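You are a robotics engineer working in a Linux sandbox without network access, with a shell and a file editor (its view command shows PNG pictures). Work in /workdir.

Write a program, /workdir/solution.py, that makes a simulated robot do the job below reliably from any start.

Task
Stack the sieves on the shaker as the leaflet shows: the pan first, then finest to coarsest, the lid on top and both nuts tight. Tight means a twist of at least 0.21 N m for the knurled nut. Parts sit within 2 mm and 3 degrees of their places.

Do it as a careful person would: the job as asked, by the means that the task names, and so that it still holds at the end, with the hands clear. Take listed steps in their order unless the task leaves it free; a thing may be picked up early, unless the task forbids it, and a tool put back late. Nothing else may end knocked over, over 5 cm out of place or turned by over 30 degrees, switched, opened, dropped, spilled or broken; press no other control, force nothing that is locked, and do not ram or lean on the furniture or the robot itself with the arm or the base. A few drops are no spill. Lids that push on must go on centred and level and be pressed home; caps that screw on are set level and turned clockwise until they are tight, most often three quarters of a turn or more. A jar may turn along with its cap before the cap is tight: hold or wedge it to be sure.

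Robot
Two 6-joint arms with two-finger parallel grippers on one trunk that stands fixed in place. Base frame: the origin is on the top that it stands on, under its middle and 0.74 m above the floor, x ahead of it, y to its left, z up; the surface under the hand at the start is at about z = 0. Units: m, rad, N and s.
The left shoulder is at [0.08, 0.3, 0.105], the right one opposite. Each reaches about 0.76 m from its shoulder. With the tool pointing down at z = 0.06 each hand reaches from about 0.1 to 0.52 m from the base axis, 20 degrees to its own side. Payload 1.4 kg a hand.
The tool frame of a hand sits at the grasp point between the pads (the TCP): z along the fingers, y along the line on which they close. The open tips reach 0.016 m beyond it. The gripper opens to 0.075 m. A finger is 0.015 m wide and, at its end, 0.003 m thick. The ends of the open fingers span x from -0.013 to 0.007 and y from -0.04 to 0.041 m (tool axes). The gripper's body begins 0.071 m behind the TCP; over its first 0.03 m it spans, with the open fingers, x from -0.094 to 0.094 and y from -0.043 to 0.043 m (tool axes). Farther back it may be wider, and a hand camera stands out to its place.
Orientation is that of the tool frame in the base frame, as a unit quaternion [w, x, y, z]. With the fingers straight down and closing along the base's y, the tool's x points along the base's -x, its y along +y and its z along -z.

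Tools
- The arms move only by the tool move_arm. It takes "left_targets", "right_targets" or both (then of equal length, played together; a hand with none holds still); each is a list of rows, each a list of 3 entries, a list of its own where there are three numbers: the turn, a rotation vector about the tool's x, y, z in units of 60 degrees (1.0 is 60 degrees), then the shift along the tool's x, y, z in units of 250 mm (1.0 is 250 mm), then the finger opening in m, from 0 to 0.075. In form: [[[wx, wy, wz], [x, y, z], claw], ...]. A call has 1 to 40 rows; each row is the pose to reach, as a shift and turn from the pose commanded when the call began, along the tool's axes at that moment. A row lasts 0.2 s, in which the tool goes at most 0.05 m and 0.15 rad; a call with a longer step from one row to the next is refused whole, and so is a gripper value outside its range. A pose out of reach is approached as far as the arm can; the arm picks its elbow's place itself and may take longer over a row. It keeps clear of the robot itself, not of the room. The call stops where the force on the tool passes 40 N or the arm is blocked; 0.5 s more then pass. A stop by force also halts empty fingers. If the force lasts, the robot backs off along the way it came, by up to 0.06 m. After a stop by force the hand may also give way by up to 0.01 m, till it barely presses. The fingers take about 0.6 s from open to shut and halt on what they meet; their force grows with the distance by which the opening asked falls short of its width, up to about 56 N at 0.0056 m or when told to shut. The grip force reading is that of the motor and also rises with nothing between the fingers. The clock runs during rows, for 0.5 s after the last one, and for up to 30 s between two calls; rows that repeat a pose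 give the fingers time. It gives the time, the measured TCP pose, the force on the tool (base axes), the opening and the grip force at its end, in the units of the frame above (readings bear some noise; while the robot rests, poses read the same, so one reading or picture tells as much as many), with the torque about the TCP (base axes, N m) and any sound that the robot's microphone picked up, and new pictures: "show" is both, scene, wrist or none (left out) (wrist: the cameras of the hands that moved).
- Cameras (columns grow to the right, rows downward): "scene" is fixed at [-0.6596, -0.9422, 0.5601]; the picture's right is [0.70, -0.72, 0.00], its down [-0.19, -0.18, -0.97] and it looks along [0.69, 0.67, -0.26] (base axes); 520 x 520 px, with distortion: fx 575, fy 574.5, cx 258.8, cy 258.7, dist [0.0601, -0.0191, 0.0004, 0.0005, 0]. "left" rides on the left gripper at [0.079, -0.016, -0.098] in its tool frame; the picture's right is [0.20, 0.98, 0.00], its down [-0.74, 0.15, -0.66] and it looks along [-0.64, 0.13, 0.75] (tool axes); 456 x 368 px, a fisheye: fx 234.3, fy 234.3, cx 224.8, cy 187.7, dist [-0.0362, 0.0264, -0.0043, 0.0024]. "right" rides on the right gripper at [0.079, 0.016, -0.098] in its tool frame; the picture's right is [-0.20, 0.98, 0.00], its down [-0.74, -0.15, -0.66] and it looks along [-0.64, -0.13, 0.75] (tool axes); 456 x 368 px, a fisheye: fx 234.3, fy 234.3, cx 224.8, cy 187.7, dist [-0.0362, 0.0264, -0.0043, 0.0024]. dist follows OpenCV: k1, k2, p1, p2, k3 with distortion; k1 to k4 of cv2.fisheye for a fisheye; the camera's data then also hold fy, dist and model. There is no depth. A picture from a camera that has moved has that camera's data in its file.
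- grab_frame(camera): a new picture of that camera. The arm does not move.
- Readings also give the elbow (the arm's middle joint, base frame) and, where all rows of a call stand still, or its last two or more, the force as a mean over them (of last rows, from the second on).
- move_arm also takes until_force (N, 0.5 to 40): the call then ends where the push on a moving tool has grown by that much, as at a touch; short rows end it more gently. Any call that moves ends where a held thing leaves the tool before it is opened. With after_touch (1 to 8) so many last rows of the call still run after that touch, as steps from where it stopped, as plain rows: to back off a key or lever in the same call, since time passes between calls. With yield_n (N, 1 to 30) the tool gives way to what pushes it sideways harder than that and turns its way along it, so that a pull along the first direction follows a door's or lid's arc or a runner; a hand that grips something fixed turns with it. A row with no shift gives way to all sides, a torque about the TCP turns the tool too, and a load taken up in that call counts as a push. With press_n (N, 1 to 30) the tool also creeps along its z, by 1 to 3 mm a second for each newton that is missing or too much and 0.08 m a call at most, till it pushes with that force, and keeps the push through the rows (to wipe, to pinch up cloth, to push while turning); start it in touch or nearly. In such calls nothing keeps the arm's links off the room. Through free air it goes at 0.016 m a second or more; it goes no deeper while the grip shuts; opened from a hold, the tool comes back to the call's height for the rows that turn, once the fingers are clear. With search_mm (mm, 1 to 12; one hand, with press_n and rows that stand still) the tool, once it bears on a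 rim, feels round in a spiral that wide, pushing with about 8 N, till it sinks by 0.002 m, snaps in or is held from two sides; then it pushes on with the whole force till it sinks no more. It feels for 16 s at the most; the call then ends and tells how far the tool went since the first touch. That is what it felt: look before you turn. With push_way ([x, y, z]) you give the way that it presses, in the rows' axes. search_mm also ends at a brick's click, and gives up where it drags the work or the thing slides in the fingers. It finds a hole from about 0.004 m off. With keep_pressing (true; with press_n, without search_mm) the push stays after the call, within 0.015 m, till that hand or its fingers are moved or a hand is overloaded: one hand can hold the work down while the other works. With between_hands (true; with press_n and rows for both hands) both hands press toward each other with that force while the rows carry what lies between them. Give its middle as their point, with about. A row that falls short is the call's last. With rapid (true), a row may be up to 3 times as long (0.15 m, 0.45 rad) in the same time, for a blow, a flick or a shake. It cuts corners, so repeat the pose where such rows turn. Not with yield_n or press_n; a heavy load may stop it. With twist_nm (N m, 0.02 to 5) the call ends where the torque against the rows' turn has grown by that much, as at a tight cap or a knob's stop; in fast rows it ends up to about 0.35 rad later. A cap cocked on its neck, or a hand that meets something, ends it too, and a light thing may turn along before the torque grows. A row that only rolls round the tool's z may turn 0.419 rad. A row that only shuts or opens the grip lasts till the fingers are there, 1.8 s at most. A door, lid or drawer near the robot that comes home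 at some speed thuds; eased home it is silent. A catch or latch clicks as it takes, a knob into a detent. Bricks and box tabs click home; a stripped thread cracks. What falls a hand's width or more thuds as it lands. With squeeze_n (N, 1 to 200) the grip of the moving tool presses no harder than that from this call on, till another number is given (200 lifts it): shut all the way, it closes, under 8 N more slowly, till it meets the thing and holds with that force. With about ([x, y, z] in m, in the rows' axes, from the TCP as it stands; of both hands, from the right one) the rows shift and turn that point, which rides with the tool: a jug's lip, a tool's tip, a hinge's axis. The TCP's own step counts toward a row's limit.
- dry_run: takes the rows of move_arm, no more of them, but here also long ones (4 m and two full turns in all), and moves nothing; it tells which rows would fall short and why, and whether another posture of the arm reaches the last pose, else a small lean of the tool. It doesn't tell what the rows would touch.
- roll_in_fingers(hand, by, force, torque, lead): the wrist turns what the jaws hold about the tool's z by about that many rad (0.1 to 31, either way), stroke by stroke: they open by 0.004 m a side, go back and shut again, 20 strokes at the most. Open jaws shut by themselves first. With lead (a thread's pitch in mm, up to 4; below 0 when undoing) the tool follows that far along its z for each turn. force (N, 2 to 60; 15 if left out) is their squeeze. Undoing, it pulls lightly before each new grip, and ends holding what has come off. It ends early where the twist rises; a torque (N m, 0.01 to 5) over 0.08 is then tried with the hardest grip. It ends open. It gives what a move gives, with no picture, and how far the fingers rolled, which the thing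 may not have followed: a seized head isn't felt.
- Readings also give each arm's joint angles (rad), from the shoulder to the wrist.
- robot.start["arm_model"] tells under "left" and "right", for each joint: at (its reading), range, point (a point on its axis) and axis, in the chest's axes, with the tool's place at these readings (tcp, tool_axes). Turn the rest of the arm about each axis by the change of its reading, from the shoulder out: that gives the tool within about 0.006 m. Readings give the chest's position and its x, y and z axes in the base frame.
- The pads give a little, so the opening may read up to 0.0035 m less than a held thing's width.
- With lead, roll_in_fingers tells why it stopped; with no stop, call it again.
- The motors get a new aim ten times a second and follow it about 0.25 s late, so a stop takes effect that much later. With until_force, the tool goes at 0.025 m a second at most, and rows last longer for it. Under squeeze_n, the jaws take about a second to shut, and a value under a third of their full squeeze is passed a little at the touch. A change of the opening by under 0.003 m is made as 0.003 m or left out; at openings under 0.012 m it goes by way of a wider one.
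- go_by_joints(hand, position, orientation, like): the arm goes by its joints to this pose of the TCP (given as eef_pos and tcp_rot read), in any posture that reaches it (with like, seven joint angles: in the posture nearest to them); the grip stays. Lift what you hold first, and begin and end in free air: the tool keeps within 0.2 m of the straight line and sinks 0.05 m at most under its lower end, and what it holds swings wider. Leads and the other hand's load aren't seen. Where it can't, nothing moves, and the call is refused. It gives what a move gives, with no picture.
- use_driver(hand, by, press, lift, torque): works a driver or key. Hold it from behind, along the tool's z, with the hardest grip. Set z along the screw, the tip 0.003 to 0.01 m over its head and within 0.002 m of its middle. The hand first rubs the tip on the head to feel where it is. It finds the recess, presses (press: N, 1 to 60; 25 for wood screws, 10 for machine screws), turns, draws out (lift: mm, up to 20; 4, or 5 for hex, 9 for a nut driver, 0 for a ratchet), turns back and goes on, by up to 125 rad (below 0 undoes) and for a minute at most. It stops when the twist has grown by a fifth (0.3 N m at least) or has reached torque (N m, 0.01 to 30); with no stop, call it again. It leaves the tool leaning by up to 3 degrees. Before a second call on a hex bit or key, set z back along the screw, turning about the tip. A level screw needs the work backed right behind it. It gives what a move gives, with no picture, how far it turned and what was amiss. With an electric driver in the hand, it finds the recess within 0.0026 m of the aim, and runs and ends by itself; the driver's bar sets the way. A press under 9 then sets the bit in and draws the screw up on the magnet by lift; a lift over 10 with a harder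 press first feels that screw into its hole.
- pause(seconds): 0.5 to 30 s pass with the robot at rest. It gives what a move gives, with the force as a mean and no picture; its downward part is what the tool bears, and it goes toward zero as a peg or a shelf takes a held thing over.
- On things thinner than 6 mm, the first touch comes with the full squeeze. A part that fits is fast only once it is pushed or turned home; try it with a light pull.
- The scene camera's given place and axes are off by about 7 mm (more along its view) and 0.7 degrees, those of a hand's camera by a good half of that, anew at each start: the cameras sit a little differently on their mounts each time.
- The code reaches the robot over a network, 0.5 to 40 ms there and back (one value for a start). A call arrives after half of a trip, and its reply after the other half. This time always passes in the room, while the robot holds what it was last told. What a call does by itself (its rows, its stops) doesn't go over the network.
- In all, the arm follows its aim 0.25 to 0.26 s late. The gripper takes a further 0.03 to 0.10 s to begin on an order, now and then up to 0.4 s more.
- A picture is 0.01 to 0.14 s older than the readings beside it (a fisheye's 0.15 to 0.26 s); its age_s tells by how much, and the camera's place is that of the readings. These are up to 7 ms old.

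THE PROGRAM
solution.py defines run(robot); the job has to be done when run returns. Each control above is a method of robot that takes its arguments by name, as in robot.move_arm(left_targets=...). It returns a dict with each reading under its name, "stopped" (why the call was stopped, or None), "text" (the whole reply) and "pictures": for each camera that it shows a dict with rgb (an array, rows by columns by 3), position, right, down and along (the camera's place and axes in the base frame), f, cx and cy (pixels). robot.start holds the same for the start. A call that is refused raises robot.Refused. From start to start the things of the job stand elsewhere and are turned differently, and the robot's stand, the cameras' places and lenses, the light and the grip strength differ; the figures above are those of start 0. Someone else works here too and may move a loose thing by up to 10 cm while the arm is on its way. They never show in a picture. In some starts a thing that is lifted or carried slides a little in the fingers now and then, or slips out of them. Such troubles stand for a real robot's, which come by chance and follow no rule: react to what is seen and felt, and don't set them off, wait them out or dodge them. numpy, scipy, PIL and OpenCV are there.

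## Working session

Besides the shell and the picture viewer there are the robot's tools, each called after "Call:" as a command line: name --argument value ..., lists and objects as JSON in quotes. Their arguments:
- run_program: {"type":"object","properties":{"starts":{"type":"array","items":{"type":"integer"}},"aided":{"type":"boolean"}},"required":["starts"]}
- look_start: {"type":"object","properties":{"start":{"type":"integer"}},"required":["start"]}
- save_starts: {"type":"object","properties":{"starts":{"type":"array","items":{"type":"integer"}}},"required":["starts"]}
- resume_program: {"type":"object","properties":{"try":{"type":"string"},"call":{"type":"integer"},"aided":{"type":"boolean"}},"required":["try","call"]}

Start 0 reads:
t: 0.0
left_eef_pos: [0.3977, 0.2933, 0.1164]
left_tcp_rot: [-0.002, -0.001, 1.0, -0.006]
left_wrist_force: [0.4, -1.1, -0.5]
left_ft_torque: [0.0, 0.01, -0.01]
left_finger_gap: 0.0749
left_grasp_force: 0.1
left_joint angles: [0.012, 0.433, 0.0, 1.332, 1.381, 1.559, 0.014]
left_elbow: [0.1908, 0.298, 0.3449]
right_eef_pos: [0.3979, -0.295, 0.1244]
right_tcp_rot: [-0.005, 0.003, 1.0, 0.004]
right_wrist_force: [0.0, 0.4, 0.4]
right_ft_torque: [-0.01, 0.0, -0.03]
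right_finger_gap: 0.0749
right_grasp_force: 0.1
right_joint angles: [0.009, 0.443, 0.0, 1.286, 1.422, 1.562, 0.014]
right_elbow: [0.193, -0.299, 0.3439]
chest position: [-0.0001, 0.0001, 0.105]
chest axes: [[1.0, 0.0, 0.0], [0.0, 1.0, 0.0], [0.0, 0.0, 1.0]]
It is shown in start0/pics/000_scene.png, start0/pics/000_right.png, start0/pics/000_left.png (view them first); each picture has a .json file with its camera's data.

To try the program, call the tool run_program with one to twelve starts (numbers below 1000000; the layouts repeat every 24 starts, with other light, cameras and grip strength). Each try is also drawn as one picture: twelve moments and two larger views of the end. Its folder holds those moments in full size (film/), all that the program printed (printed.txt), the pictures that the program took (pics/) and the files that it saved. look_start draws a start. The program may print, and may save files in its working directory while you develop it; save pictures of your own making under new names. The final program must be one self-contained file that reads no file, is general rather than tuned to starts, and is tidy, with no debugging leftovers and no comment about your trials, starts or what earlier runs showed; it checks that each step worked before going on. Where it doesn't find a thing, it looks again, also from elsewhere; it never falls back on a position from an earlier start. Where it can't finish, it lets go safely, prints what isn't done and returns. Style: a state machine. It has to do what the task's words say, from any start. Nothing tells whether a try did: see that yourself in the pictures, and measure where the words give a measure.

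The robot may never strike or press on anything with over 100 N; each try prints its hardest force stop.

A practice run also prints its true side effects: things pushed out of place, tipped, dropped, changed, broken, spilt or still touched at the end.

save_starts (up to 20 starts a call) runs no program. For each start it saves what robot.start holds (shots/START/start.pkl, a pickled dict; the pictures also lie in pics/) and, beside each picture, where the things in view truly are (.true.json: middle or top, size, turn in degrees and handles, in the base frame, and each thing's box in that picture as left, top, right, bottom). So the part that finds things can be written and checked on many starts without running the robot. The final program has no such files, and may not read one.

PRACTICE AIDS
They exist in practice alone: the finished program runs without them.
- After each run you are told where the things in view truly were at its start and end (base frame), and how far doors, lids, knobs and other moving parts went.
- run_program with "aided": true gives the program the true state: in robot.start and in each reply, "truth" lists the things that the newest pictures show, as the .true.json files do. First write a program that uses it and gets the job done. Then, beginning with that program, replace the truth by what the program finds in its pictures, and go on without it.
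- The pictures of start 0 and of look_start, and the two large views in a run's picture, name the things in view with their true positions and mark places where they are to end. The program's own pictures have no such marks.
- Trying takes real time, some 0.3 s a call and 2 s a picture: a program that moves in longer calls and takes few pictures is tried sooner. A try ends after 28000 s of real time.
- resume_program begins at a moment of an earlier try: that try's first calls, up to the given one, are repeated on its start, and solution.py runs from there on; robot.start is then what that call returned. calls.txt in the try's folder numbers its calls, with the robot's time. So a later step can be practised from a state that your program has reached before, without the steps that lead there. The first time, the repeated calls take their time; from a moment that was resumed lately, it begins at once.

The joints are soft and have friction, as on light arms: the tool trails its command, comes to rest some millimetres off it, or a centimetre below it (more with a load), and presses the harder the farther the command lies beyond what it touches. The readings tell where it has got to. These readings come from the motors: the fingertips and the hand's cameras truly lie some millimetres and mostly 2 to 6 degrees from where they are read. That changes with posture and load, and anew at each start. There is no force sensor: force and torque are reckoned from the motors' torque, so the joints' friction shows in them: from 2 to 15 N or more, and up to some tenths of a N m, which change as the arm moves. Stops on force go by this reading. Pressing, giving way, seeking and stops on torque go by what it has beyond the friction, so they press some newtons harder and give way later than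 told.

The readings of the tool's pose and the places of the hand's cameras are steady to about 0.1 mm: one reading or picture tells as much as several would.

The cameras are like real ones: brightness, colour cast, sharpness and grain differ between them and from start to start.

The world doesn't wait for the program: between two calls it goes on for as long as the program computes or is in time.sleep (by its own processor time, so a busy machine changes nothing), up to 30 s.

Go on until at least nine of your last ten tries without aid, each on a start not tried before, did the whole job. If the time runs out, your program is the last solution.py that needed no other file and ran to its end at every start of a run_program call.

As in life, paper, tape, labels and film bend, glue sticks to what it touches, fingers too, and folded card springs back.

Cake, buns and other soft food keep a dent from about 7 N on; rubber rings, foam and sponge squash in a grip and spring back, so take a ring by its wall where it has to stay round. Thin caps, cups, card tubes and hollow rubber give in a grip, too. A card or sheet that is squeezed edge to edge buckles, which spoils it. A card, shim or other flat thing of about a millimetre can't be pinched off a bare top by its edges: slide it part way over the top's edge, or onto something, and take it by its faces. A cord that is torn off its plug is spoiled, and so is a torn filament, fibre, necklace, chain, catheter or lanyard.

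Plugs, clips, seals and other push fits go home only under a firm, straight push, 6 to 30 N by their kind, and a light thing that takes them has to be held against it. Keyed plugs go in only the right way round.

```bash
cd /workdir; ls -laR . | head -50; for f in start0/pics/*.json; do echo $f; cat $f; echo; done; nproc; free -g; python3 -V; pip list 2>/dev/null
```

```text
.:
total 16
drwxr-xr-x  4 agent agent 4096 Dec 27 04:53 .
drwxr-xr-x 22 root  root  4096 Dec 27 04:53 ..
drwxr-xr-x  2 agent agent 4096 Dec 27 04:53 pics
drwxr-xr-x  3 agent agent 4096 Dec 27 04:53 start0

./pics:
total 8
drwxr-xr-x 2 agent agent 4096 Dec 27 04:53 .
drwxr-xr-x 4 agent agent 4096 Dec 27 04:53 ..

./start0:
total 12
drwxr-xr-x 3 agent agent 4096 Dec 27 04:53 .
drwxr-xr-x 4 agent agent 4096 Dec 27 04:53 ..
drwxr-xr-x 2 agent agent 4096 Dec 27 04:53 pics

./start0/pics:
total 756
drwxr-xr-x 2 agent agent   4096 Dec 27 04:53 .
drwxr-xr-x 3 agent agent   4096 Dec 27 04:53 ..
-rw-r--r-- 1 agent agent    275 Jan  1  1970 000_left.json
-rw-r--r-- 1 agent agent 232334 Jan  1  1970 000_left.png
-rw-r--r-- 1 agent agent    275 Jan  1  1970 000_right.json
-rw-r--r-- 1 agent agent 202249 Jan  1  1970 000_right.png
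-rw-r--r-- 1 agent agent    278 Jan  1  1970 000_scene.json
-rw-r--r-- 1 agent agent 314712 Jan  1  1970 000_scene.png
start0/pics/000_left.json
{"position": [0.3208, 0.2781, 0.2157], "right": [-0.2036, 0.9789, -0.0123], "down": [0.7405, 0.1622, 0.6522], "along": [0.6405, 0.1237, -0.758], "f": 234.3, "cx": 224.8, "cy": 187.7, "fy": 234.3, "dist": [-0.0362, 0.0264, -0.0043, 0.0024], "model": "fisheye", "age_s": 0.215}
start0/pics/000_right.json
{"position": [0.3205, -0.2798, 0.2236], "right": [0.2088, 0.9779, 0.006], "down": [0.7438, -0.1629, 0.6482], "along": [0.635, -0.1308, -0.7615], "f": 234.3, "cx": 224.8, "cy": 187.7, "fy": 234.3, "dist": [-0.0362, 0.0264, -0.0043, 0.0024], "model": "fisheye", "age_s": 0.217}
start0/pics/000_scene.json
{"position": [-0.6596, -0.9422, 0.5601], "right": [0.6957, -0.7184, 0.0], "down": [-0.1852, -0.1794, -0.9662], "along": [0.6941, 0.6721, -0.2578], "f": 575.0, "cx": 258.8, "cy": 258.7, "fy": 574.5, "dist": [0.0601, -0.0191, 0.0004, 0.0005, 0], "model": "radial", "age_s": 0.081}
2
               total        used        free      shared  buff/cache   available
Mem:               3           0           3           0           0           3
Swap:              0           0           0
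Python 3.13.15
```

View /workdir/start0/pics/000_scene.png

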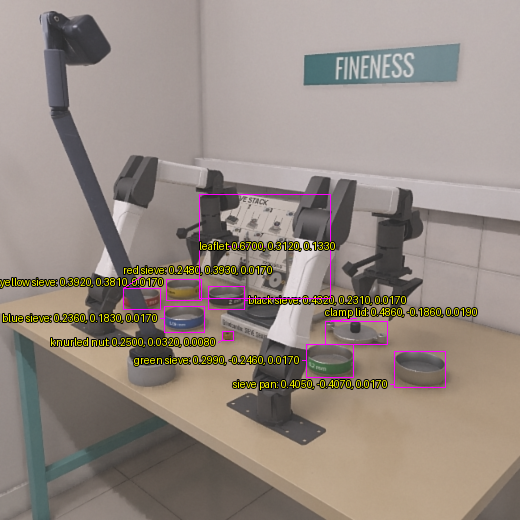

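View /workdir/start0/pics/000_right.png

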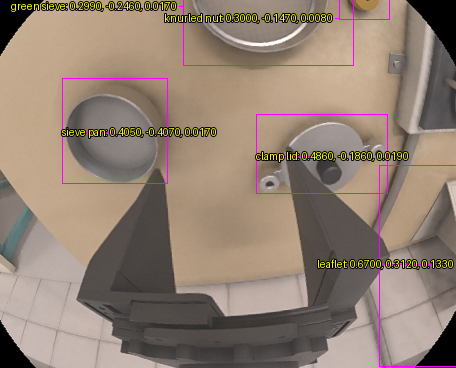

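View /workdir/start0/pics/000_left.png

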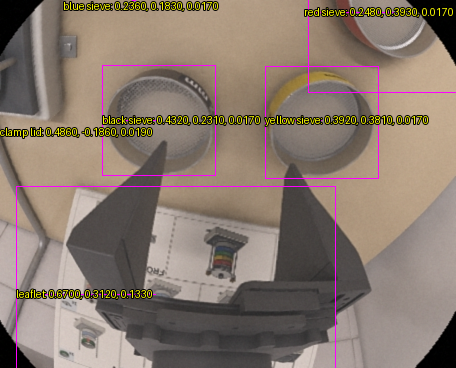

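Call:
save_starts --starts '[0,1,2,3,4,5,6,7,8,9,10,11]'

```text
shots/0: start.pkl, pics/000_scene.true.json, pics/000_right.true.json, pics/000_left.true.json
shots/1: start.pkl, pics/000_scene.true.json, pics/000_right.true.json, pics/000_left.true.json
shots/2: start.pkl, pics/000_scene.true.json, pics/000_right.true.json, pics/000_left.true.json
shots/3: start.pkl, pics/000_scene.true.json, pics/000_right.true.json, pics/000_left.true.json
shots/4: start.pkl, pics/000_scene.true.json, pics/000_right.true.json, pics/000_left.true.json
shots/5: start.pkl, pics/000_scene.true.json, pics/000_right.true.json, pics/000_left.true.json
shots/6: start.pkl, pics/000_scene.true.json, pics/000_right.true.json, pics/000_left.true.json
shots/7: start.pkl, pics/000_scene.true.json, pics/000_right.true.json, pics/000_left.true.json
shots/8: start.pkl, pics/000_scene.true.json, pics/000_right.true.json, pics/000_left.true.json
shots/9: start.pkl, pics/000_scene.true.json, pics/000_right.true.json, pics/000_left.true.json
shots/10: start.pkl, pics/000_scene.true.json, pics/000_right.true.json, pics/000_left.true.json
shots/11: start.pkl, pics/000_scene.true.json, pics/000_right.true.json, pics/000_left.true.json
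```

Call:
look_start --start 1

```text
t: 0.0
left_eef_pos: [0.3974, 0.294, 0.1172]
left_tcp_rot: [-0.003, -0.002, 1.0, -0.006]
left_wrist_force: [0.4, 0.5, 1.0]
left_ft_torque: [-0.02, 0.01, 0.03]
left_finger_gap: 0.0749
left_grasp_force: 0.1
left_joint angles: [0.01, 0.433, 0.0, 1.328, 1.386, 1.559, 0.014]
left_elbow: [0.1909, 0.299, 0.3452]
right_eef_pos: [0.3971, -0.2949, 0.1248]
right_tcp_rot: [-0.006, 0.003, 1.0, 0.005]
right_wrist_force: [0.0, -0.5, -0.6]
right_ft_torque: [0.0, 0.0, 0.0]
right_finger_gap: 0.0749
right_grasp_force: 0.0
right_joint angles: [0.009, 0.442, 0.0, 1.288, 1.424, 1.56, 0.012]
right_elbow: [0.193, -0.299, 0.3441]
chest position: [-0.0001, 0.0, 0.1052]
chest axes: [[1.0, 0.0, 0.0], [0.0, 1.0, 0.0], [0.0, 0.0, 1.0]]
pictures: runs/002_start1/pics/000_scene.png, runs/002_start1/pics/000_right.png, runs/002_start1/pics/000_left.png
```

```bash
cd /workdir; ls -R shots/0 runs; for f in shots/0/pics/*.true.json; do echo $f; cat $f; echo; done; python3 -c "
import pickle
d=pickle.load(open('shots/0/start.pkl','rb'))
for k,v in d.items():
    if k=='pictures':
        for c,p in v.items(): print(c,{a:(b.shape if a=='rgb' else b) for a,b in p.items()})
    else: print(k,repr(v))
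"; python3 -c "import cv2,scipy,numpy,PIL;print(cv2.__version__,scipy.__version__,numpy.__version__,PIL.__version__)"; python3 -c "import matplotlib"; python3 -c "import torch"; which gcc g++ cc
```

```text
runs:
002_start1

runs/002_start1:
pics

runs/002_start1/pics:
000_left.json
000_left.png
000_right.json
000_right.png
000_scene.json
000_scene.png

shots/0:
pics
start.pkl

shots/0/pics:
000_left.json
000_left.png
000_left.true.json
000_right.json
000_right.png
000_right.true.json
000_scene.json
000_scene.png
000_scene.true.json
shots/0/pics/000_left.true.json
{"time_s": 0.0, "things": [{"name": "sieve pan", "centre": [0.405, -0.407, 0.017], "size": [0.104, 0.104, 0.034], "yaw": 177.0, "tilt": 0, "foot_top_z": [0.0, 0.034]}, {"name": "blue sieve", "centre": [0.236, 0.183, 0.017], "size": [0.104, 0.104, 0.034], "yaw": -61.0, "tilt": 0, "foot_top_z": [0.0, 0.034], "box": [63, -76, 208, -11]}, {"name": "green sieve", "centre": [0.299, -0.246, 0.017], "size": [0.104, 0.104, 0.034], "yaw": -84.0, "tilt": 0, "foot_top_z": [0.0, 0.034]}, {"name": "yellow sieve", "centre": [0.392, 0.381, 0.017], "size": [0.104, 0.104, 0.034], "yaw": -91.0, "tilt": 0, "foot_top_z": [0.0, 0.034], "box": [265, 66, 378, 178]}, {"name": "red sieve", "centre": [0.248, 0.393, 0.017], "size": [0.104, 0.104, 0.034], "yaw": -2.0, "tilt": 0, "foot_top_z": [0.0, 0.034], "box": [308, -68, 478, 92]}, {"name": "black sieve", "centre": [0.432, 0.231, 0.017], "size": [0.104, 0.104, 0.034], "yaw": -131.0, "tilt": 0, "foot_top_z": [0.0, 0.034], "box": [102, 65, 215, 175]}, {"name": "clamp lid", "centre": [0.486, -0.186, 0.019], "size": [0.164, 0.108, 0.038], "yaw": 100.0, "tilt": 0, "foot_top_z": [0.0, 0.038], "box": [-38, 108, -24, 149]}, {"name": "knurled nut", "centre": [0.3, -0.147, 0.008], "size": [0.028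, 0.028, 0.015], "yaw": -75.0, "tilt": 0, "foot_top_z": [0.0, 0.015]}, {"name": "knurled nut", "centre": [0.25, 0.032, 0.008], "size": [0.028, 0.028, 0.015], "yaw": -48.0, "tilt": 0, "foot_top_z": [0.0, 0.015]}, {"name": "leaflet", "centre": [0.67, 0.312, 0.133], "size": [0.42, 0.193, 0.265], "yaw": -90.0, "tilt": 0, "foot_top_z": [0.0, 0.265], "box": [16, 186, 335, 397]}]}
shots/0/pics/000_right.true.json
{"time_s": 0.0, "things": [{"name": "sieve pan", "centre": [0.405, -0.407, 0.017], "size": [0.104, 0.104, 0.034], "yaw": 177.0, "tilt": 0, "foot_top_z": [0.0, 0.034], "box": [62, 78, 167, 183]}, {"name": "blue sieve", "centre": [0.236, 0.183, 0.017], "size": [0.104, 0.104, 0.034], "yaw": -61.0, "tilt": 0, "foot_top_z": [0.0, 0.034]}, {"name": "green sieve", "centre": [0.299, -0.246, 0.017], "size": [0.104, 0.104, 0.034], "yaw": -84.0, "tilt": 0, "foot_top_z": [0.0, 0.034], "box": [183, -74, 353, 65]}, {"name": "yellow sieve", "centre": [0.392, 0.381, 0.017], "size": [0.104, 0.104, 0.034], "yaw": -91.0, "tilt": 0, "foot_top_z": [0.0, 0.034]}, {"name": "red sieve", "centre": [0.248, 0.393, 0.017], "size": [0.104, 0.104, 0.034], "yaw": -2.0, "tilt": 0, "foot_top_z": [0.0, 0.034]}, {"name": "black sieve", "centre": [0.432, 0.231, 0.017], "size": [0.104, 0.104, 0.034], "yaw": -131.0, "tilt": 0, "foot_top_z": [0.0, 0.034]}, {"name": "clamp lid", "centre": [0.486, -0.186, 0.019], "size": [0.164, 0.108, 0.038], "yaw": 100.0, "tilt": 0, "foot_top_z": [0.0, 0.038], "box": [256, 114, 387, 193]}, {"name": "knurled nut", "centre": [0.3, -0.147, 0.008], "size": [0.028, 0.028, 0.015], "yaw": -75.0, "tilt": 0, "foot_top_z": [0.0, 0.015], "box": [339, -27, 389, 19]}, {"name": "knurled nut", "centre": [0.25, 0.032, 0.008], "size": [0.028, 0.028, 0.015], "yaw": -48.0, "tilt": 0, "foot_top_z":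 [0.0, 0.015]}, {"name": "leaflet", "centre": [0.67, 0.312, 0.133], "size": [0.42, 0.193, 0.265], "yaw": -90.0, "tilt": 0, "foot_top_z": [0.0, 0.265], "box": [379, 165, 489, 366]}]}
shots/0/pics/000_scene.true.json
{"time_s": 0.0, "things": [{"name": "sieve pan", "centre": [0.405, -0.407, 0.017], "size": [0.104, 0.104, 0.034], "yaw": 177.0, "tilt": 0, "foot_top_z": [0.0, 0.034], "box": [394, 351, 445, 387]}, {"name": "blue sieve", "centre": [0.236, 0.183, 0.017], "size": [0.104, 0.104, 0.034], "yaw": -61.0, "tilt": 0, "foot_top_z": [0.0, 0.034], "box": [164, 306, 204, 332]}, {"name": "green sieve", "centre": [0.299, -0.246, 0.017], "size": [0.104, 0.104, 0.034], "yaw": -84.0, "tilt": 0, "foot_top_z": [0.0, 0.034], "box": [306, 344, 353, 377]}, {"name": "yellow sieve", "centre": [0.392, 0.381, 0.017], "size": [0.104, 0.104, 0.034], "yaw": -91.0, "tilt": 0, "foot_top_z": [0.0, 0.034], "box": [166, 279, 201, 300]}, {"name": "red sieve", "centre": [0.248, 0.393, 0.017], "size": [0.104, 0.104, 0.034], "yaw": -2.0, "tilt": 0, "foot_top_z": [0.0, 0.034], "box": [123, 288, 160, 309]}, {"name": "black sieve", "centre": [0.432, 0.231, 0.017], "size": [0.104, 0.104, 0.034], "yaw": -131.0, "tilt": 0, "foot_top_z": [0.0, 0.034], "box": [208, 286, 244, 309]}, {"name": "clamp lid", "centre": [0.486, -0.186, 0.019], "size": [0.164, 0.108, 0.038], "yaw": 100.0, "tilt": 0, "foot_top_z": [0.0, 0.038], "box": [325, 321, 387, 344]}, {"name": "knurled nut", "centre": [0.3, -0.147, 0.008], "size": [0.028, 0.028, 0.015], "yaw": -75.0, "tilt": 0, "foot_top_z": [0.0, 0.015]}, {"name": "knurled nut", "centre": [0.25, 0.032, 0.008], "size": [0.028, 0.028, 0.015], "yaw": -48.0, "tilt": 0, "foot_top_z": [0.0, 0.015], "box": [222, 331, 233, 340]}, {"name": "leaflet", "centre": [0.67, 0.312, 0.133], "size":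 [0.42, 0.193, 0.265], "yaw": -90.0, "tilt": 0, "foot_top_z": [0.0, 0.265], "box": [199, 194, 330, 298]}]}
stopped None
text 't: 0.0\nleft_eef_pos: [0.3977, 0.2933, 0.1164]\nleft_tcp_rot: [-0.002, -0.001, 1.0, -0.006]\nleft_wrist_force: [0.4, -1.1, -0.5]\nleft_ft_torque: [0.0, 0.01, -0.01]\nleft_finger_gap: 0.0749\nleft_grasp_force: 0.1\nleft_joint angles: [0.012, 0.433, 0.0, 1.332, 1.381, 1.559, 0.014]\nleft_elbow: [0.1908, 0.298, 0.3449]\nright_eef_pos: [0.3979, -0.295, 0.1244]\nright_tcp_rot: [-0.005, 0.003, 1.0, 0.004]\nright_wrist_force: [0.0, 0.4, 0.4]\nright_ft_torque: [-0.01, 0.0, -0.03]\nright_finger_gap: 0.0749\nright_grasp_force: 0.1\nright_joint angles: [0.009, 0.443, 0.0, 1.286, 1.422, 1.562, 0.014]\nright_elbow: [0.193, -0.299, 0.3439]\nchest position: [-0.0001, 0.0001, 0.105]\nchest axes: [[1.0, 0.0, 0.0], [0.0, 1.0, 0.0], [0.0, 0.0, 1.0]]'
t 0.0
left_eef_pos [0.3977, 0.2933, 0.1164]
left_tcp_rot [-0.002, -0.001, 1.0, -0.006]
left_wrist_force [0.4, -1.1, -0.5]
left_ft_torque [0.0, 0.01, -0.01]
left_finger_gap 0.0749
left_grasp_force 0.1
left_joint angles [0.012, 0.433, 0.0, 1.332, 1.381, 1.559, 0.014]
left_elbow [0.1908, 0.298, 0.3449]
right_eef_pos [0.3979, -0.295, 0.1244]
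right_tcp_rot [-0.005, 0.003, 1.0, 0.004]
right_wrist_force [0.0, 0.4, 0.4]
right_ft_torque [-0.01, 0.0, -0.03]
right_finger_gap 0.0749
right_grasp_force 0.1
right_joint angles [0.009, 0.443, 0.0, 1.286, 1.422, 1.562, 0.014]
right_elbow [0.193, -0.299, 0.3439]
chest position [-0.0001, 0.0001, 0.105]
chest axes [[1.0, 0.0, 0.0], [0.0, 1.0, 0.0], [0.0, 0.0, 1.0]]
scene {'position': array([-0.6596, -0.9422,  0.5601]), 'right': array([ 0.6957, -0.7184,  0.    ]), 'down': array([-0.1852, -0.1794, -0.9662]), 'along': array([ 0.6941,  0.6721, -0.2578]), 'f': 575.0, 'cx': 258.8, 'cy': 258.7, 'fy': 574.5, 'dist': array([ 0.0601, -0.0191,  0.0004,  0.0005,  0.    ]), 'model': 'radial', 'age_s': 0.081, 'rgb': (520, 520, 3)}
right {'position': array([ 0.3205, -0.2798,  0.2236]), 'right': array([0.2088, 0.9779, 0.006 ]), 'down': array([ 0.7438, -0.1629,  0.6482]), 'along': array([ 0.635 , -0.1308, -0.7615]), 'f': 234.3, 'cx': 224.8, 'cy': 187.7, 'fy': 234.3, 'dist': array([-0.0362,  0.0264, -0.0043,  0.0024]), 'model': 'fisheye', 'age_s': 0.217, 'rgb': (368, 456, 3)}
left {'position': array([0.3208, 0.2781, 0.2157]), 'right': array([-0.2036,  0.9789, -0.0123]), 'down': array([0.7405, 0.1622, 0.6522]), 'along': array([ 0.6405,  0.1237, -0.758 ]), 'f': 234.3, 'cx': 224.8, 'cy': 187.7, 'fy': 234.3, 'dist': array([-0.0362,  0.0264, -0.0043,  0.0024]), 'model': 'fisheye', 'age_s': 0.215, 'rgb': (368, 456, 3)}
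arm_model {'left': {'at': [0.01187, 0.43284, 0.0, 1.33151, 1.38056, 1.5584, 0.01326], 'range': [[-2.58309, 3.01942], [-1.53589, 2.05949], [0.0, 0.0], [0.03491, 3.05433], [-1.53589, 1.53589], [0.03491, 3.10669], [-2.05949, 2.05949]], 'point': [[0.06, 0.3, -0.0409], [0.08, 0.2997, 0.0], [0.08, 0.2997, 0.0], [0.1907, 0.2984, 0.2397], [0.4427, 0.2954, 0.2514], [0.4819, 0.295, 0.1773], [0.4423, 0.295, 0.1421]], 'axis': [[0.0, 0.0, -1.0], [0.0118, 0.9999, 0.0], [0.0, 0.0, 0.0], [0.0118, 0.9999, 0.0], [0.0118, 0.9999, 0.0], [0.9999, -0.0118, -0.0034], [0.0036, 0.0123, 0.9999]], 'slides': [False, False, False, False, False, False, False], 'tcp': [0.3978, 0.2934, 0.0113], 'tool_axes': [[-1.0, -0.0014, 0.0036], [-0.0014, 0.9999, -0.0123], [-0.0036, -0.0123, -0.9999]]}, 'right': {'at': [0.00855, 0.44262, 0.0, 1.28631, 1.42279, 1.5619, 0.01326], 'range': [[-2.58309, 3.01942], [-1.53589, 2.05949], [0.0, 0.0], [0.03491, 3.05433], [-1.53589, 1.53589], [0.03491, 3.10669], [-2.05949, 2.05949]], 'point': [[0.06, -0.3, -0.0409], [0.08, -0.2998, 0.0], [0.08, -0.2998, 0.0], [0.1931, -0.2988, 0.2386], [0.4444, -0.2967, 0.2593], [0.4832, -0.2964, 0.1849], [0.4433, -0.2964, 0.15]], 'axis': [[0.0, 0.0, 1.0], [-0.0086, 1.0, 0.0], [0.0, 0.0, 0.0], [-0.0086, 1.0, 0.0], [-0.0086, 1.0, 0.0], [-0.9999, -0.0086, 0.0101], [-0.0101, 0.0087, -0.9999]], 'slides': [False, False, False, False, False, False, False], 'tcp': [0.398, -0.295, 0.0194], 'tool_axes': [[-0.9999, 0.0046, 0.0102], [0.0047, 1.0, 0.0087], [-0.0101, 0.0087, -0.9999]]}}
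4.12.0 1.16.1 2.3.5 12.3.0Traceback (most recent call last):
  File "<string>", line 1, in <module>
    import matplotlib
ModuleNotFoundError: No module named 'matplotlib'
Traceback (most recent call last):
  File "<string>", line 1, in <module>
    import torch
ModuleNotFoundError: No module named 'torch'
which: no gcc in (/usr/local/sbin:/usr/local/bin:/usr/sbin:/usr/bin:/sbin:/bin)
which: no g++ in (/usr/local/sbin:/usr/local/bin:/usr/sbin:/usr/bin:/sbin:/bin)
which: no cc in (/usr/local/sbin:/usr/local/bin:/usr/sbin:/usr/bin:/sbin:/bin)
```

View /workdir/runs/002_start1/pics/000_scene.png

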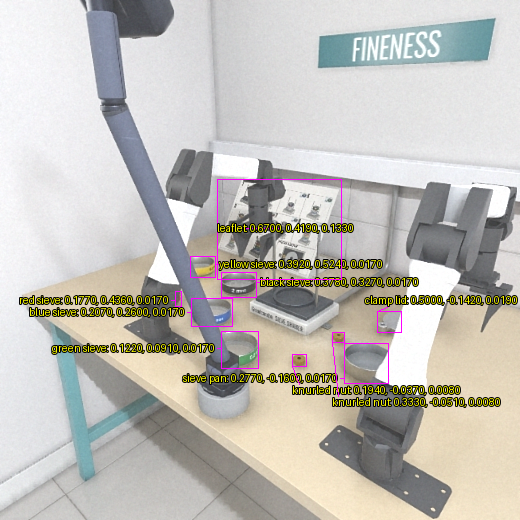

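Call:
save_starts --starts '[12,13,14,15,16,17,18,19,20,21,22,23]'

```text
shots/12: start.pkl, pics/000_scene.true.json, pics/000_right.true.json, pics/000_left.true.json
shots/13: start.pkl, pics/000_scene.true.json, pics/000_right.true.json, pics/000_left.true.json
shots/14: start.pkl, pics/000_scene.true.json, pics/000_right.true.json, pics/000_left.true.json
shots/15: start.pkl, pics/000_scene.true.json, pics/000_right.true.json, pics/000_left.true.json
shots/16: start.pkl, pics/000_scene.true.json, pics/000_right.true.json, pics/000_left.true.json
shots/17: start.pkl, pics/000_scene.true.json, pics/000_right.true.json, pics/000_left.true.json
shots/18: start.pkl, pics/000_scene.true.json, pics/000_right.true.json, pics/000_left.true.json
shots/19: start.pkl, pics/000_scene.true.json, pics/000_right.true.json, pics/000_left.true.json
shots/20: start.pkl, pics/000_scene.true.json, pics/000_right.true.json, pics/000_left.true.json
shots/21: start.pkl, pics/000_scene.true.json, pics/000_right.true.json, pics/000_left.true.json
shots/22: start.pkl, pics/000_scene.true.json, pics/000_right.true.json, pics/000_left.true.json
shots/23: start.pkl, pics/000_scene.true.json, pics/000_right.true.json, pics/000_left.true.json
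```

```bash
cd /workdir; mkdir -p dev view; cat > dev/table.py <<'E'
import json,pickle,numpy as np
from PIL import Image,ImageDraw
for s in range(24):
    t=json.load(open(f'shots/{s}/pics/000_scene.true.json'))['things']
    d=pickle.load(open(f'shots/{s}/start.pkl','rb'))
    print(s,'cam',d['pictures']['scene']['position'], d['pictures']['scene']['f'],d['pictures']['left']['f'],d['pictures']['left']['rgb'].shape,d['left_eef_pos'],d['right_eef_pos'],d['chest position'])
    print('   ',' | '.join(f"{x['name'].replace(' sieve','').replace('knurled ','').replace('clamp ','').replace('sieve ','')} {x['centre'][0]:.3f},{x['centre'][1]:.3f},{x['yaw']:.0f}" for x in t))
    print('   ',set((x['name'].split()[-1],tuple(x['size'])) for x in t))
for k in range(4):
    M=Image.new('RGB',(520*3,520*2))
    for i in range(6):
        s=k*6+i
        d=pickle.load(open(f'shots/{s}/start.pkl','rb'))
        im=Image.fromarray(d['pictures']['scene']['rgb']); ImageDraw.Draw(im).text((5,5),str(s),fill='red')
        M.paste(im,(520*(i%3),520*(i//3)))
    M.save(f'view/scenes{k}.png')
E
python3 dev/table.py
```

```text
0 cam [-0.6596 -0.9422  0.5601] 575.0 234.3 (368, 456, 3) [0.3977, 0.2933, 0.1164] [0.3979, -0.295, 0.1244] [-0.0001, 0.0001, 0.105]
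    pan 0.405,-0.407,177 | blue 0.236,0.183,-61 | green 0.299,-0.246,-84 | yellow 0.392,0.381,-91 | red 0.248,0.393,-2 | black 0.432,0.231,-131 | lid 0.486,-0.186,100 | nut 0.300,-0.147,-75 | nut 0.250,0.032,-48 | leaflet 0.670,0.312,-90
    {('nut', (0.028, 0.028, 0.015)), ('pan', (0.104, 0.104, 0.034)), ('leaflet', (0.42, 0.193, 0.265)), ('lid', (0.164, 0.108, 0.038)), ('sieve', (0.104, 0.104, 0.034))}
1 cam [-0.4593 -0.509   0.5754] 433.4 234.3 (368, 456, 3) [0.3974, 0.294, 0.1172] [0.3971, -0.2949, 0.1248] [-0.0001, 0.0, 0.1052]
    pan 0.277,-0.160,97 | blue 0.207,0.260,-32 | green 0.122,0.091,18 | yellow 0.392,0.524,145 | red 0.177,0.436,-62 | black 0.378,0.327,-45 | lid 0.500,-0.142,-25 | nut 0.194,-0.037,-60 | nut 0.333,-0.051,-33 | leaflet 0.670,0.419,-91
    {('nut', (0.028, 0.028, 0.015)), ('pan', (0.104, 0.104, 0.034)), ('leaflet', (0.42, 0.193, 0.265)), ('lid', (0.164, 0.108, 0.038)), ('sieve', (0.104, 0.104, 0.034))}
2 cam [-0.3084 -0.681   0.4077] 445.4 234.3 (368, 456, 3) [0.3982, 0.2939, 0.1173] [0.3972, -0.294, 0.1249] [0.0, 0.0001, 0.105]
    pan 0.283,-0.223,88 | blue 0.247,0.308,36 | green 0.175,-0.077,-99 | yellow 0.424,0.520,-48 | red 0.176,0.475,98 | black 0.445,0.300,102 | lid 0.451,-0.062,-160 | nut 0.104,0.073,116 | nut 0.493,0.134,170 | leaflet 0.624,0.459,-90
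    {('nut', (0.028, 0.028, 0.015)), ('pan', (0.104, 0.104, 0.034)), ('leaflet', (0.42, 0.193, 0.265)), ('lid', (0.164, 0.108, 0.038)), ('sieve', (0.104, 0.104, 0.034))}
3 cam [-0.1455 -0.7117  0.6311] 538.3 234.3 (368, 456, 3) [0.3972, 0.2944, 0.1429] [0.3985, -0.2939, 0.1245] [-0.0001, 0.0, 0.1051]
    pan 0.131,-0.126,30 | blue 0.243,0.364,-145 | green 0.320,0.015,-111 | yellow 0.430,0.599,-171 | red 0.183,0.603,127 | black 0.434,0.449,90 | lid 0.512,-0.049,-168 | nut 0.181,0.128,104 | nut 0.121,0.030,151 | leaflet 0.664,0.585,-91
    {('nut', (0.028, 0.028, 0.015)), ('pan', (0.104, 0.104, 0.034)), ('leaflet', (0.42, 0.193, 0.265)), ('lid', (0.164, 0.108, 0.038)), ('sieve', (0.104, 0.104, 0.034))}
4 cam [-0.4164 -0.9372  0.7354] 642.8 234.3 (368, 456, 3) [0.3977, 0.2981, 0.1325] [0.3973, -0.2947, 0.1258] [0.0001, -0.0001, 0.1051]
    pan 0.168,-0.097,109 | blue 0.309,0.394,-56 | green 0.149,0.130,102 | yellow 0.478,0.401,99 | red 0.191,0.568,-112 | black 0.538,0.220,-121 | lid 0.422,-0.118,180 | nut 0.156,0.253,82 | nut 0.298,0.499,179 | leaflet 0.667,0.540,-90
    {('nut', (0.028, 0.028, 0.015)), ('pan', (0.104, 0.104, 0.034)), ('leaflet', (0.42, 0.193, 0.265)), ('lid', (0.164, 0.108, 0.038)), ('sieve', (0.104, 0.104, 0.034))}
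5 cam [-0.6082 -0.9659  0.5271] 621.7 234.3 (368, 456, 3) [0.3971, 0.2935, 0.1175] [0.3976, -0.2943, 0.1248] [0.0, -0.0, 0.1051]
    pan 0.247,-0.349,-81 | blue 0.191,0.138,35 | green 0.188,-0.073,-102 | yellow 0.524,0.025,153 | red 0.290,0.336,-96 | black 0.463,0.182,116 | lid 0.513,-0.294,-98 | nut 0.442,0.349,159 | nut 0.329,-0.170,-142 | leaflet 0.658,0.359,-89
    {('nut', (0.028, 0.028, 0.015)), ('pan', (0.104, 0.104, 0.034)), ('leaflet', (0.42, 0.193, 0.265)), ('lid', (0.164, 0.108, 0.038)), ('sieve', (0.104, 0.104, 0.034))}
6 cam [ 0.0714 -0.0115  1.2405] 443.7 234.3 (368, 456, 3) [0.3984, 0.2948, 0.1106] [0.1883, -0.6298, 0.1174] [0.0, -0.0, 0.105]
    pan 0.350,-0.613,113 | blue 0.118,-0.141,154 | green 0.211,-0.367,115 | yellow 0.442,0.189,156 | red 0.256,0.180,-164 | black 0.422,0.028,-173 | lid 0.539,-0.434,175 | nut 0.420,-0.360,74 | nut 0.192,0.046,-147 | leaflet 0.669,0.153,-90
    {('nut', (0.028, 0.028, 0.015)), ('pan', (0.104, 0.104, 0.034)), ('leaflet', (0.42, 0.193, 0.265)), ('lid', (0.164, 0.108, 0.038)), ('sieve', (0.104, 0.104, 0.034))}
7 cam [-0.1068  0.0197  1.5917] 647.1 234.3 (368, 456, 3) [0.397, 0.2944, 0.118] [0.3983, -0.294, 0.1257] [-0.0001, 0.0, 0.105]
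    pan 0.427,-0.334,-98 | blue 0.219,0.270,-80 | green 0.139,-0.029,-93 | yellow 0.455,0.449,77 | red 0.220,0.477,-149 | black 0.459,0.260,-78 | lid 0.566,-0.130,77 | nut 0.226,0.129,54 | nut 0.247,-0.021,-130 | leaflet 0.667,0.440,-90
    {('nut', (0.028, 0.028, 0.015)), ('pan', (0.104, 0.104, 0.034)), ('leaflet', (0.42, 0.193, 0.265)), ('lid', (0.164, 0.108, 0.038)), ('sieve', (0.104, 0.104, 0.034))}
8 cam [-1.0556 -1.2101  1.4972] 687.9 234.3 (368, 456, 3) [0.3983, 0.2928, 0.1175] [0.3977, -0.2936, 0.1247] [0.0001, -0.0001, 0.1049]
    pan 0.249,-0.261,8 | blue 0.288,0.274,-107 | green 0.216,-0.116,120 | yellow 0.418,0.470,-82 | red 0.162,0.431,91 | black 0.444,0.253,-65 | lid 0.519,-0.168,-123 | nut 0.185,0.200,95 | nut 0.173,0.007,15 | leaflet 0.650,0.434,-91
    {('nut', (0.028, 0.028, 0.015)), ('pan', (0.104, 0.104, 0.034)), ('leaflet', (0.42, 0.193, 0.265)), ('lid', (0.164, 0.108, 0.038)), ('sieve', (0.104, 0.104, 0.034))}
9 cam [-1.1713 -1.6486  0.65  ] 687.9 234.3 (368, 456, 3) [0.3971, 0.2941, 0.1183] [0.3972, -0.2944, 0.1251] [-0.0, 0.0, 0.1051]
    pan 0.233,-0.352,-55 | blue 0.227,0.141,74 | green 0.210,-0.158,-156 | yellow 0.443,0.442,-29 | red 0.246,0.336,92 | black 0.447,0.204,-103 | lid 0.512,-0.180,74 | nut 0.222,0.017,118 | leaflet 0.662,0.340,-92
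    {('nut', (0.028, 0.028, 0.015)), ('pan', (0.104, 0.104, 0.034)), ('leaflet', (0.42, 0.193, 0.265)), ('lid', (0.164, 0.108, 0.038)), ('sieve', (0.104, 0.104, 0.034))}
10 cam [-0.1182 -0.0602  1.5346] 652.8 234.3 (368, 456, 3) [0.3983, 0.2939, 0.1173] [0.3977, -0.2944, 0.1245] [0.0002, 0.0001, 0.105]
    pan 0.393,-0.405,-92 | blue 0.174,-0.027,35 | green 0.225,-0.222,121 | yellow 0.461,0.296,-138 | red 0.253,0.309,136 | black 0.477,0.134,11 | lid 0.562,-0.257,-71 | nut 0.372,-0.199,18 | nut 0.197,0.128,48 | leaflet 0.674,0.320,-90
    {('nut', (0.028, 0.028, 0.015)), ('pan', (0.104, 0.104, 0.034)), ('leaflet', (0.42, 0.193, 0.265)), ('lid', (0.164, 0.108, 0.038)), ('sieve', (0.104, 0.104, 0.034))}
11 cam [0.0195 0.0471 1.2069] 451.5 234.3 (368, 456, 3) [0.398, 0.2936, 0.1174] [0.397, -0.2949, 0.1249] [-0.0001, -0.0001, 0.105]
    pan 0.354,-0.323,-125 | blue 0.195,0.278,-19 | green 0.275,-0.075,-152 | yellow 0.439,0.522,-161 | red 0.149,0.450,-132 | black 0.432,0.346,-12 | lid 0.545,-0.107,-51 | nut 0.118,0.141,-58 | nut 0.238,0.094,-92 | leaflet 0.648,0.351,-89
    {('nut', (0.028, 0.028, 0.015)), ('pan', (0.104, 0.104, 0.034)), ('leaflet', (0.42, 0.193, 0.265)), ('lid', (0.164, 0.108, 0.038)), ('sieve', (0.104, 0.104, 0.034))}
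12 cam [-0.4369 -0.511   0.6315] 405.6 234.3 (368, 456, 3) [0.1958, 0.5237, 0.1232] [0.3977, -0.2948, 0.1254] [0.0002, -0.0, 0.1049]
    pan 0.353,-0.238,-180 | blue 0.208,0.447,-44 | green 0.307,0.014,152 | yellow 0.417,0.597,112 | red 0.165,0.609,-123 | black 0.374,0.422,73 | lid 0.494,-0.102,8 | nut 0.227,0.281,108 | nut 0.141,0.166,111
    {('pan', (0.104, 0.104, 0.034)), ('sieve', (0.104, 0.104, 0.034)), ('lid', (0.164, 0.108, 0.038)), ('nut', (0.028, 0.028, 0.015))}
13 cam [-0.1432 -0.4333  0.9839] 565.9 234.3 (368, 456, 3) [0.3968, 0.2937, 0.1175] [0.3973, -0.2946, 0.1251] [-0.0, 0.0, 0.105]
    pan 0.325,-0.258,-109 | blue 0.269,0.285,167 | green 0.163,0.037,-24 | yellow 0.393,0.470,-156 | red 0.185,0.490,-121 | black 0.408,0.324,11 | lid 0.537,-0.159,39 | nut 0.144,0.212,-143 | nut 0.349,-0.050,-79 | leaflet 0.671,0.442,-90
    {('nut', (0.028, 0.028, 0.015)), ('pan', (0.104, 0.104, 0.034)), ('leaflet', (0.42, 0.193, 0.265)), ('lid', (0.164, 0.108, 0.038)), ('sieve', (0.104, 0.104, 0.034))}
14 cam [-0.8598 -1.2601  0.6542] 687.9 234.3 (368, 456, 3) [0.3966, 0.2939, 0.1177] [0.3976, -0.2946, 0.1245] [0.0001, -0.0, 0.1049]
    pan 0.349,-0.276,-36 | blue 0.199,0.200,84 | green 0.190,-0.008,-10 | yellow 0.408,0.316,-150 | red 0.192,0.394,88 | black 0.524,0.046,110 | lid 0.525,-0.301,-99 | nut 0.296,-0.164,154 | nut 0.156,0.103,-42 | leaflet 0.652,0.341,-92
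    {('nut', (0.028, 0.028, 0.015)), ('pan', (0.104, 0.104, 0.034)), ('leaflet', (0.42, 0.193, 0.265)), ('lid', (0.164, 0.108, 0.038)), ('sieve', (0.104, 0.104, 0.034))}
15 cam [-0.0512  0.3658  1.3108] 366.9 234.3 (368, 456, 3) [0.4019, 0.3001, 0.1159] [0.3975, -0.2941, 0.1244] [-0.0, -0.0002, 0.105]
    pan 0.237,-0.051,95 | blue 0.131,0.462,83 | green 0.294,0.113,5 | yellow 0.411,0.534,11 | red 0.176,0.621,-120 | black 0.529,0.354,180 | lid 0.459,0.080,-101 | nut 0.210,0.203,-179
    {('pan', (0.104, 0.104, 0.034)), ('sieve', (0.104, 0.104, 0.034)), ('lid', (0.164, 0.108, 0.038)), ('nut', (0.028, 0.028, 0.015))}
16 cam [-0.0854  0.0275  1.2068] 510.0 234.3 (368, 456, 3) [0.397, 0.2939, 0.1171] [0.3975, -0.2944, 0.1246] [-0.0001, 0.0001, 0.105]
    pan 0.230,-0.358,-20 | blue 0.204,0.103,134 | green 0.163,-0.161,-102 | yellow 0.449,0.260,-19 | red 0.268,0.285,-14 | black 0.481,0.081,-14 | lid 0.495,-0.376,139 | nut 0.493,-0.100,-122 | nut 0.339,-0.237,-119 | leaflet 0.667,0.240,-90
    {('nut', (0.028, 0.028, 0.015)), ('pan', (0.104, 0.104, 0.034)), ('leaflet', (0.42, 0.193, 0.265)), ('lid', (0.164, 0.108, 0.038)), ('sieve', (0.104, 0.104, 0.034))}
17 cam [-0.9266 -1.0417  0.8281] 687.9 234.3 (368, 456, 3) [0.3887, 0.2209, 0.1237] [0.3995, -0.2944, 0.1273] [-0.0001, 0.0001, 0.1049]
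    pan 0.337,-0.008,93 | blue 0.533,0.254,123 | green 0.142,0.123,9 | yellow 0.430,0.489,-16 | red 0.273,0.388,-106 | black 0.114,0.535,165 | lid 0.518,-0.066,-140 | nut 0.203,0.277,87 | nut 0.257,0.292,14 | leaflet 0.666,0.556,-90
    {('nut', (0.028, 0.028, 0.015)), ('pan', (0.104, 0.104, 0.034)), ('leaflet', (0.42, 0.193, 0.265)), ('lid', (0.164, 0.108, 0.038)), ('sieve', (0.104, 0.104, 0.034))}
18 cam [-0.0846 -0.0012  0.6263] 235.9 234.3 (368, 456, 3) [0.3978, 0.2947, 0.119] [0.3974, -0.2944, 0.1254] [-0.0, 0.0001, 0.1051]
    pan 0.285,-0.371,101 | blue 0.231,0.120,-10 | green 0.391,-0.190,-83 | yellow 0.444,0.366,51 | red 0.267,0.298,125 | black 0.438,0.199,-61 | lid 0.565,-0.179,-59 | nut 0.493,0.042,-126 | nut 0.193,-0.111,110 | leaflet 0.642,0.346,-91
    {('nut', (0.028, 0.028, 0.015)), ('pan', (0.104, 0.104, 0.034)), ('leaflet', (0.42, 0.193, 0.265)), ('lid', (0.164, 0.108, 0.038)), ('sieve', (0.104, 0.104, 0.034))}
19 cam [-0.0715 -0.4454  1.0398] 427.8 234.3 (368, 456, 3) [0.3977, 0.2939, 0.118] [0.398, -0.2944, 0.1248] [0.0, 0.0001, 0.105]
    pan 0.269,-0.370,-60 | blue 0.299,0.187,-15 | green 0.381,-0.200,-170 | yellow 0.490,0.384,99 | red 0.239,0.422,26 | black 0.489,0.238,-91 | lid 0.581,-0.254,35 | nut 0.172,0.059,160 | nut 0.143,0.162,78 | leaflet 0.667,0.399,-91
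    {('nut', (0.028, 0.028, 0.015)), ('pan', (0.104, 0.104, 0.034)), ('leaflet', (0.42, 0.193, 0.265)), ('lid', (0.164, 0.108, 0.038)), ('sieve', (0.104, 0.104, 0.034))}
20 cam [0.0394 0.0056 1.2417] 457.1 234.3 (368, 456, 3) [0.3973, 0.2944, 0.1175] [0.3973, -0.2946, 0.1251] [0.0, 0.0001, 0.105]
    pan 0.264,-0.260,147 | blue 0.506,0.114,-135 | green 0.272,-0.078,13 | yellow 0.453,0.493,-151 | red 0.169,0.462,33 | black 0.381,0.327,-15 | lid 0.458,-0.195,117 | nut 0.157,0.020,-97 | nut 0.178,0.079,1 | leaflet 0.661,0.432,-90
    {('nut', (0.028, 0.028, 0.015)), ('pan', (0.104, 0.104, 0.034)), ('leaflet', (0.42, 0.193, 0.265)), ('lid', (0.164, 0.108, 0.038)), ('sieve', (0.104, 0.104, 0.034))}
21 cam [-0.1131  0.258   1.4953] 507.7 234.3 (368, 456, 3) [0.3978, 0.2944, 0.1156] [0.3962, -0.2947, 0.1269] [0.0, 0.0001, 0.1048]
    pan 0.165,-0.464,70 | blue 0.157,-0.065,-162 | green 0.298,-0.297,167 | yellow 0.390,0.352,-54 | red 0.295,0.146,176 | black 0.451,0.074,81 | lid 0.529,-0.267,-157 | nut 0.512,-0.030,-45 | nut 0.227,-0.200,-108 | leaflet 0.631,0.255,-88
    {('nut', (0.028, 0.028, 0.015)), ('pan', (0.104, 0.104, 0.034)), ('leaflet', (0.42, 0.193, 0.265)), ('lid', (0.164, 0.108, 0.038)), ('sieve', (0.104, 0.104, 0.034))}
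22 cam [-0.2226  0.036   1.5163] 687.9 234.3 (368, 456, 3) [0.3977, 0.2946, 0.1173] [0.3973, -0.2936, 0.1249] [-0.0001, 0.0, 0.105]
    pan 0.243,-0.232,-134 | blue 0.212,0.239,-71 | green 0.186,-0.016,95 | yellow 0.454,0.468,-171 | red 0.210,0.415,-31 | black 0.424,0.312,46 | lid 0.424,-0.199,123 | nut 0.162,0.079,-44 | nut 0.515,-0.020,73 | leaflet 0.664,0.419,-89
    {('nut', (0.028, 0.028, 0.015)), ('pan', (0.104, 0.104, 0.034)), ('leaflet', (0.42, 0.193, 0.265)), ('lid', (0.164, 0.108, 0.038)), ('sieve', (0.104, 0.104, 0.034))}
23 cam [0.0325 0.2957 1.2227] 403.5 234.3 (368, 456, 3) [0.3981, 0.2938, 0.1179] [0.3978, -0.2943, 0.1251] [0.0, -0.0001, 0.105]
    pan 0.291,-0.409,144 | blue 0.197,0.197,19 | green 0.121,-0.115,154 | yellow 0.475,0.391,100 | red 0.211,0.366,52 | black 0.495,0.089,-84 | lid 0.569,-0.167,78 | nut 0.242,-0.141,-159 | nut 0.240,-0.088,92 | leaflet 0.670,0.334,-89
    {('nut', (0.028, 0.028, 0.015)), ('pan', (0.104, 0.104, 0.034)), ('leaflet', (0.42, 0.193, 0.265)), ('lid', (0.164, 0.108, 0.038)), ('sieve', (0.104, 0.104, 0.034))}
```

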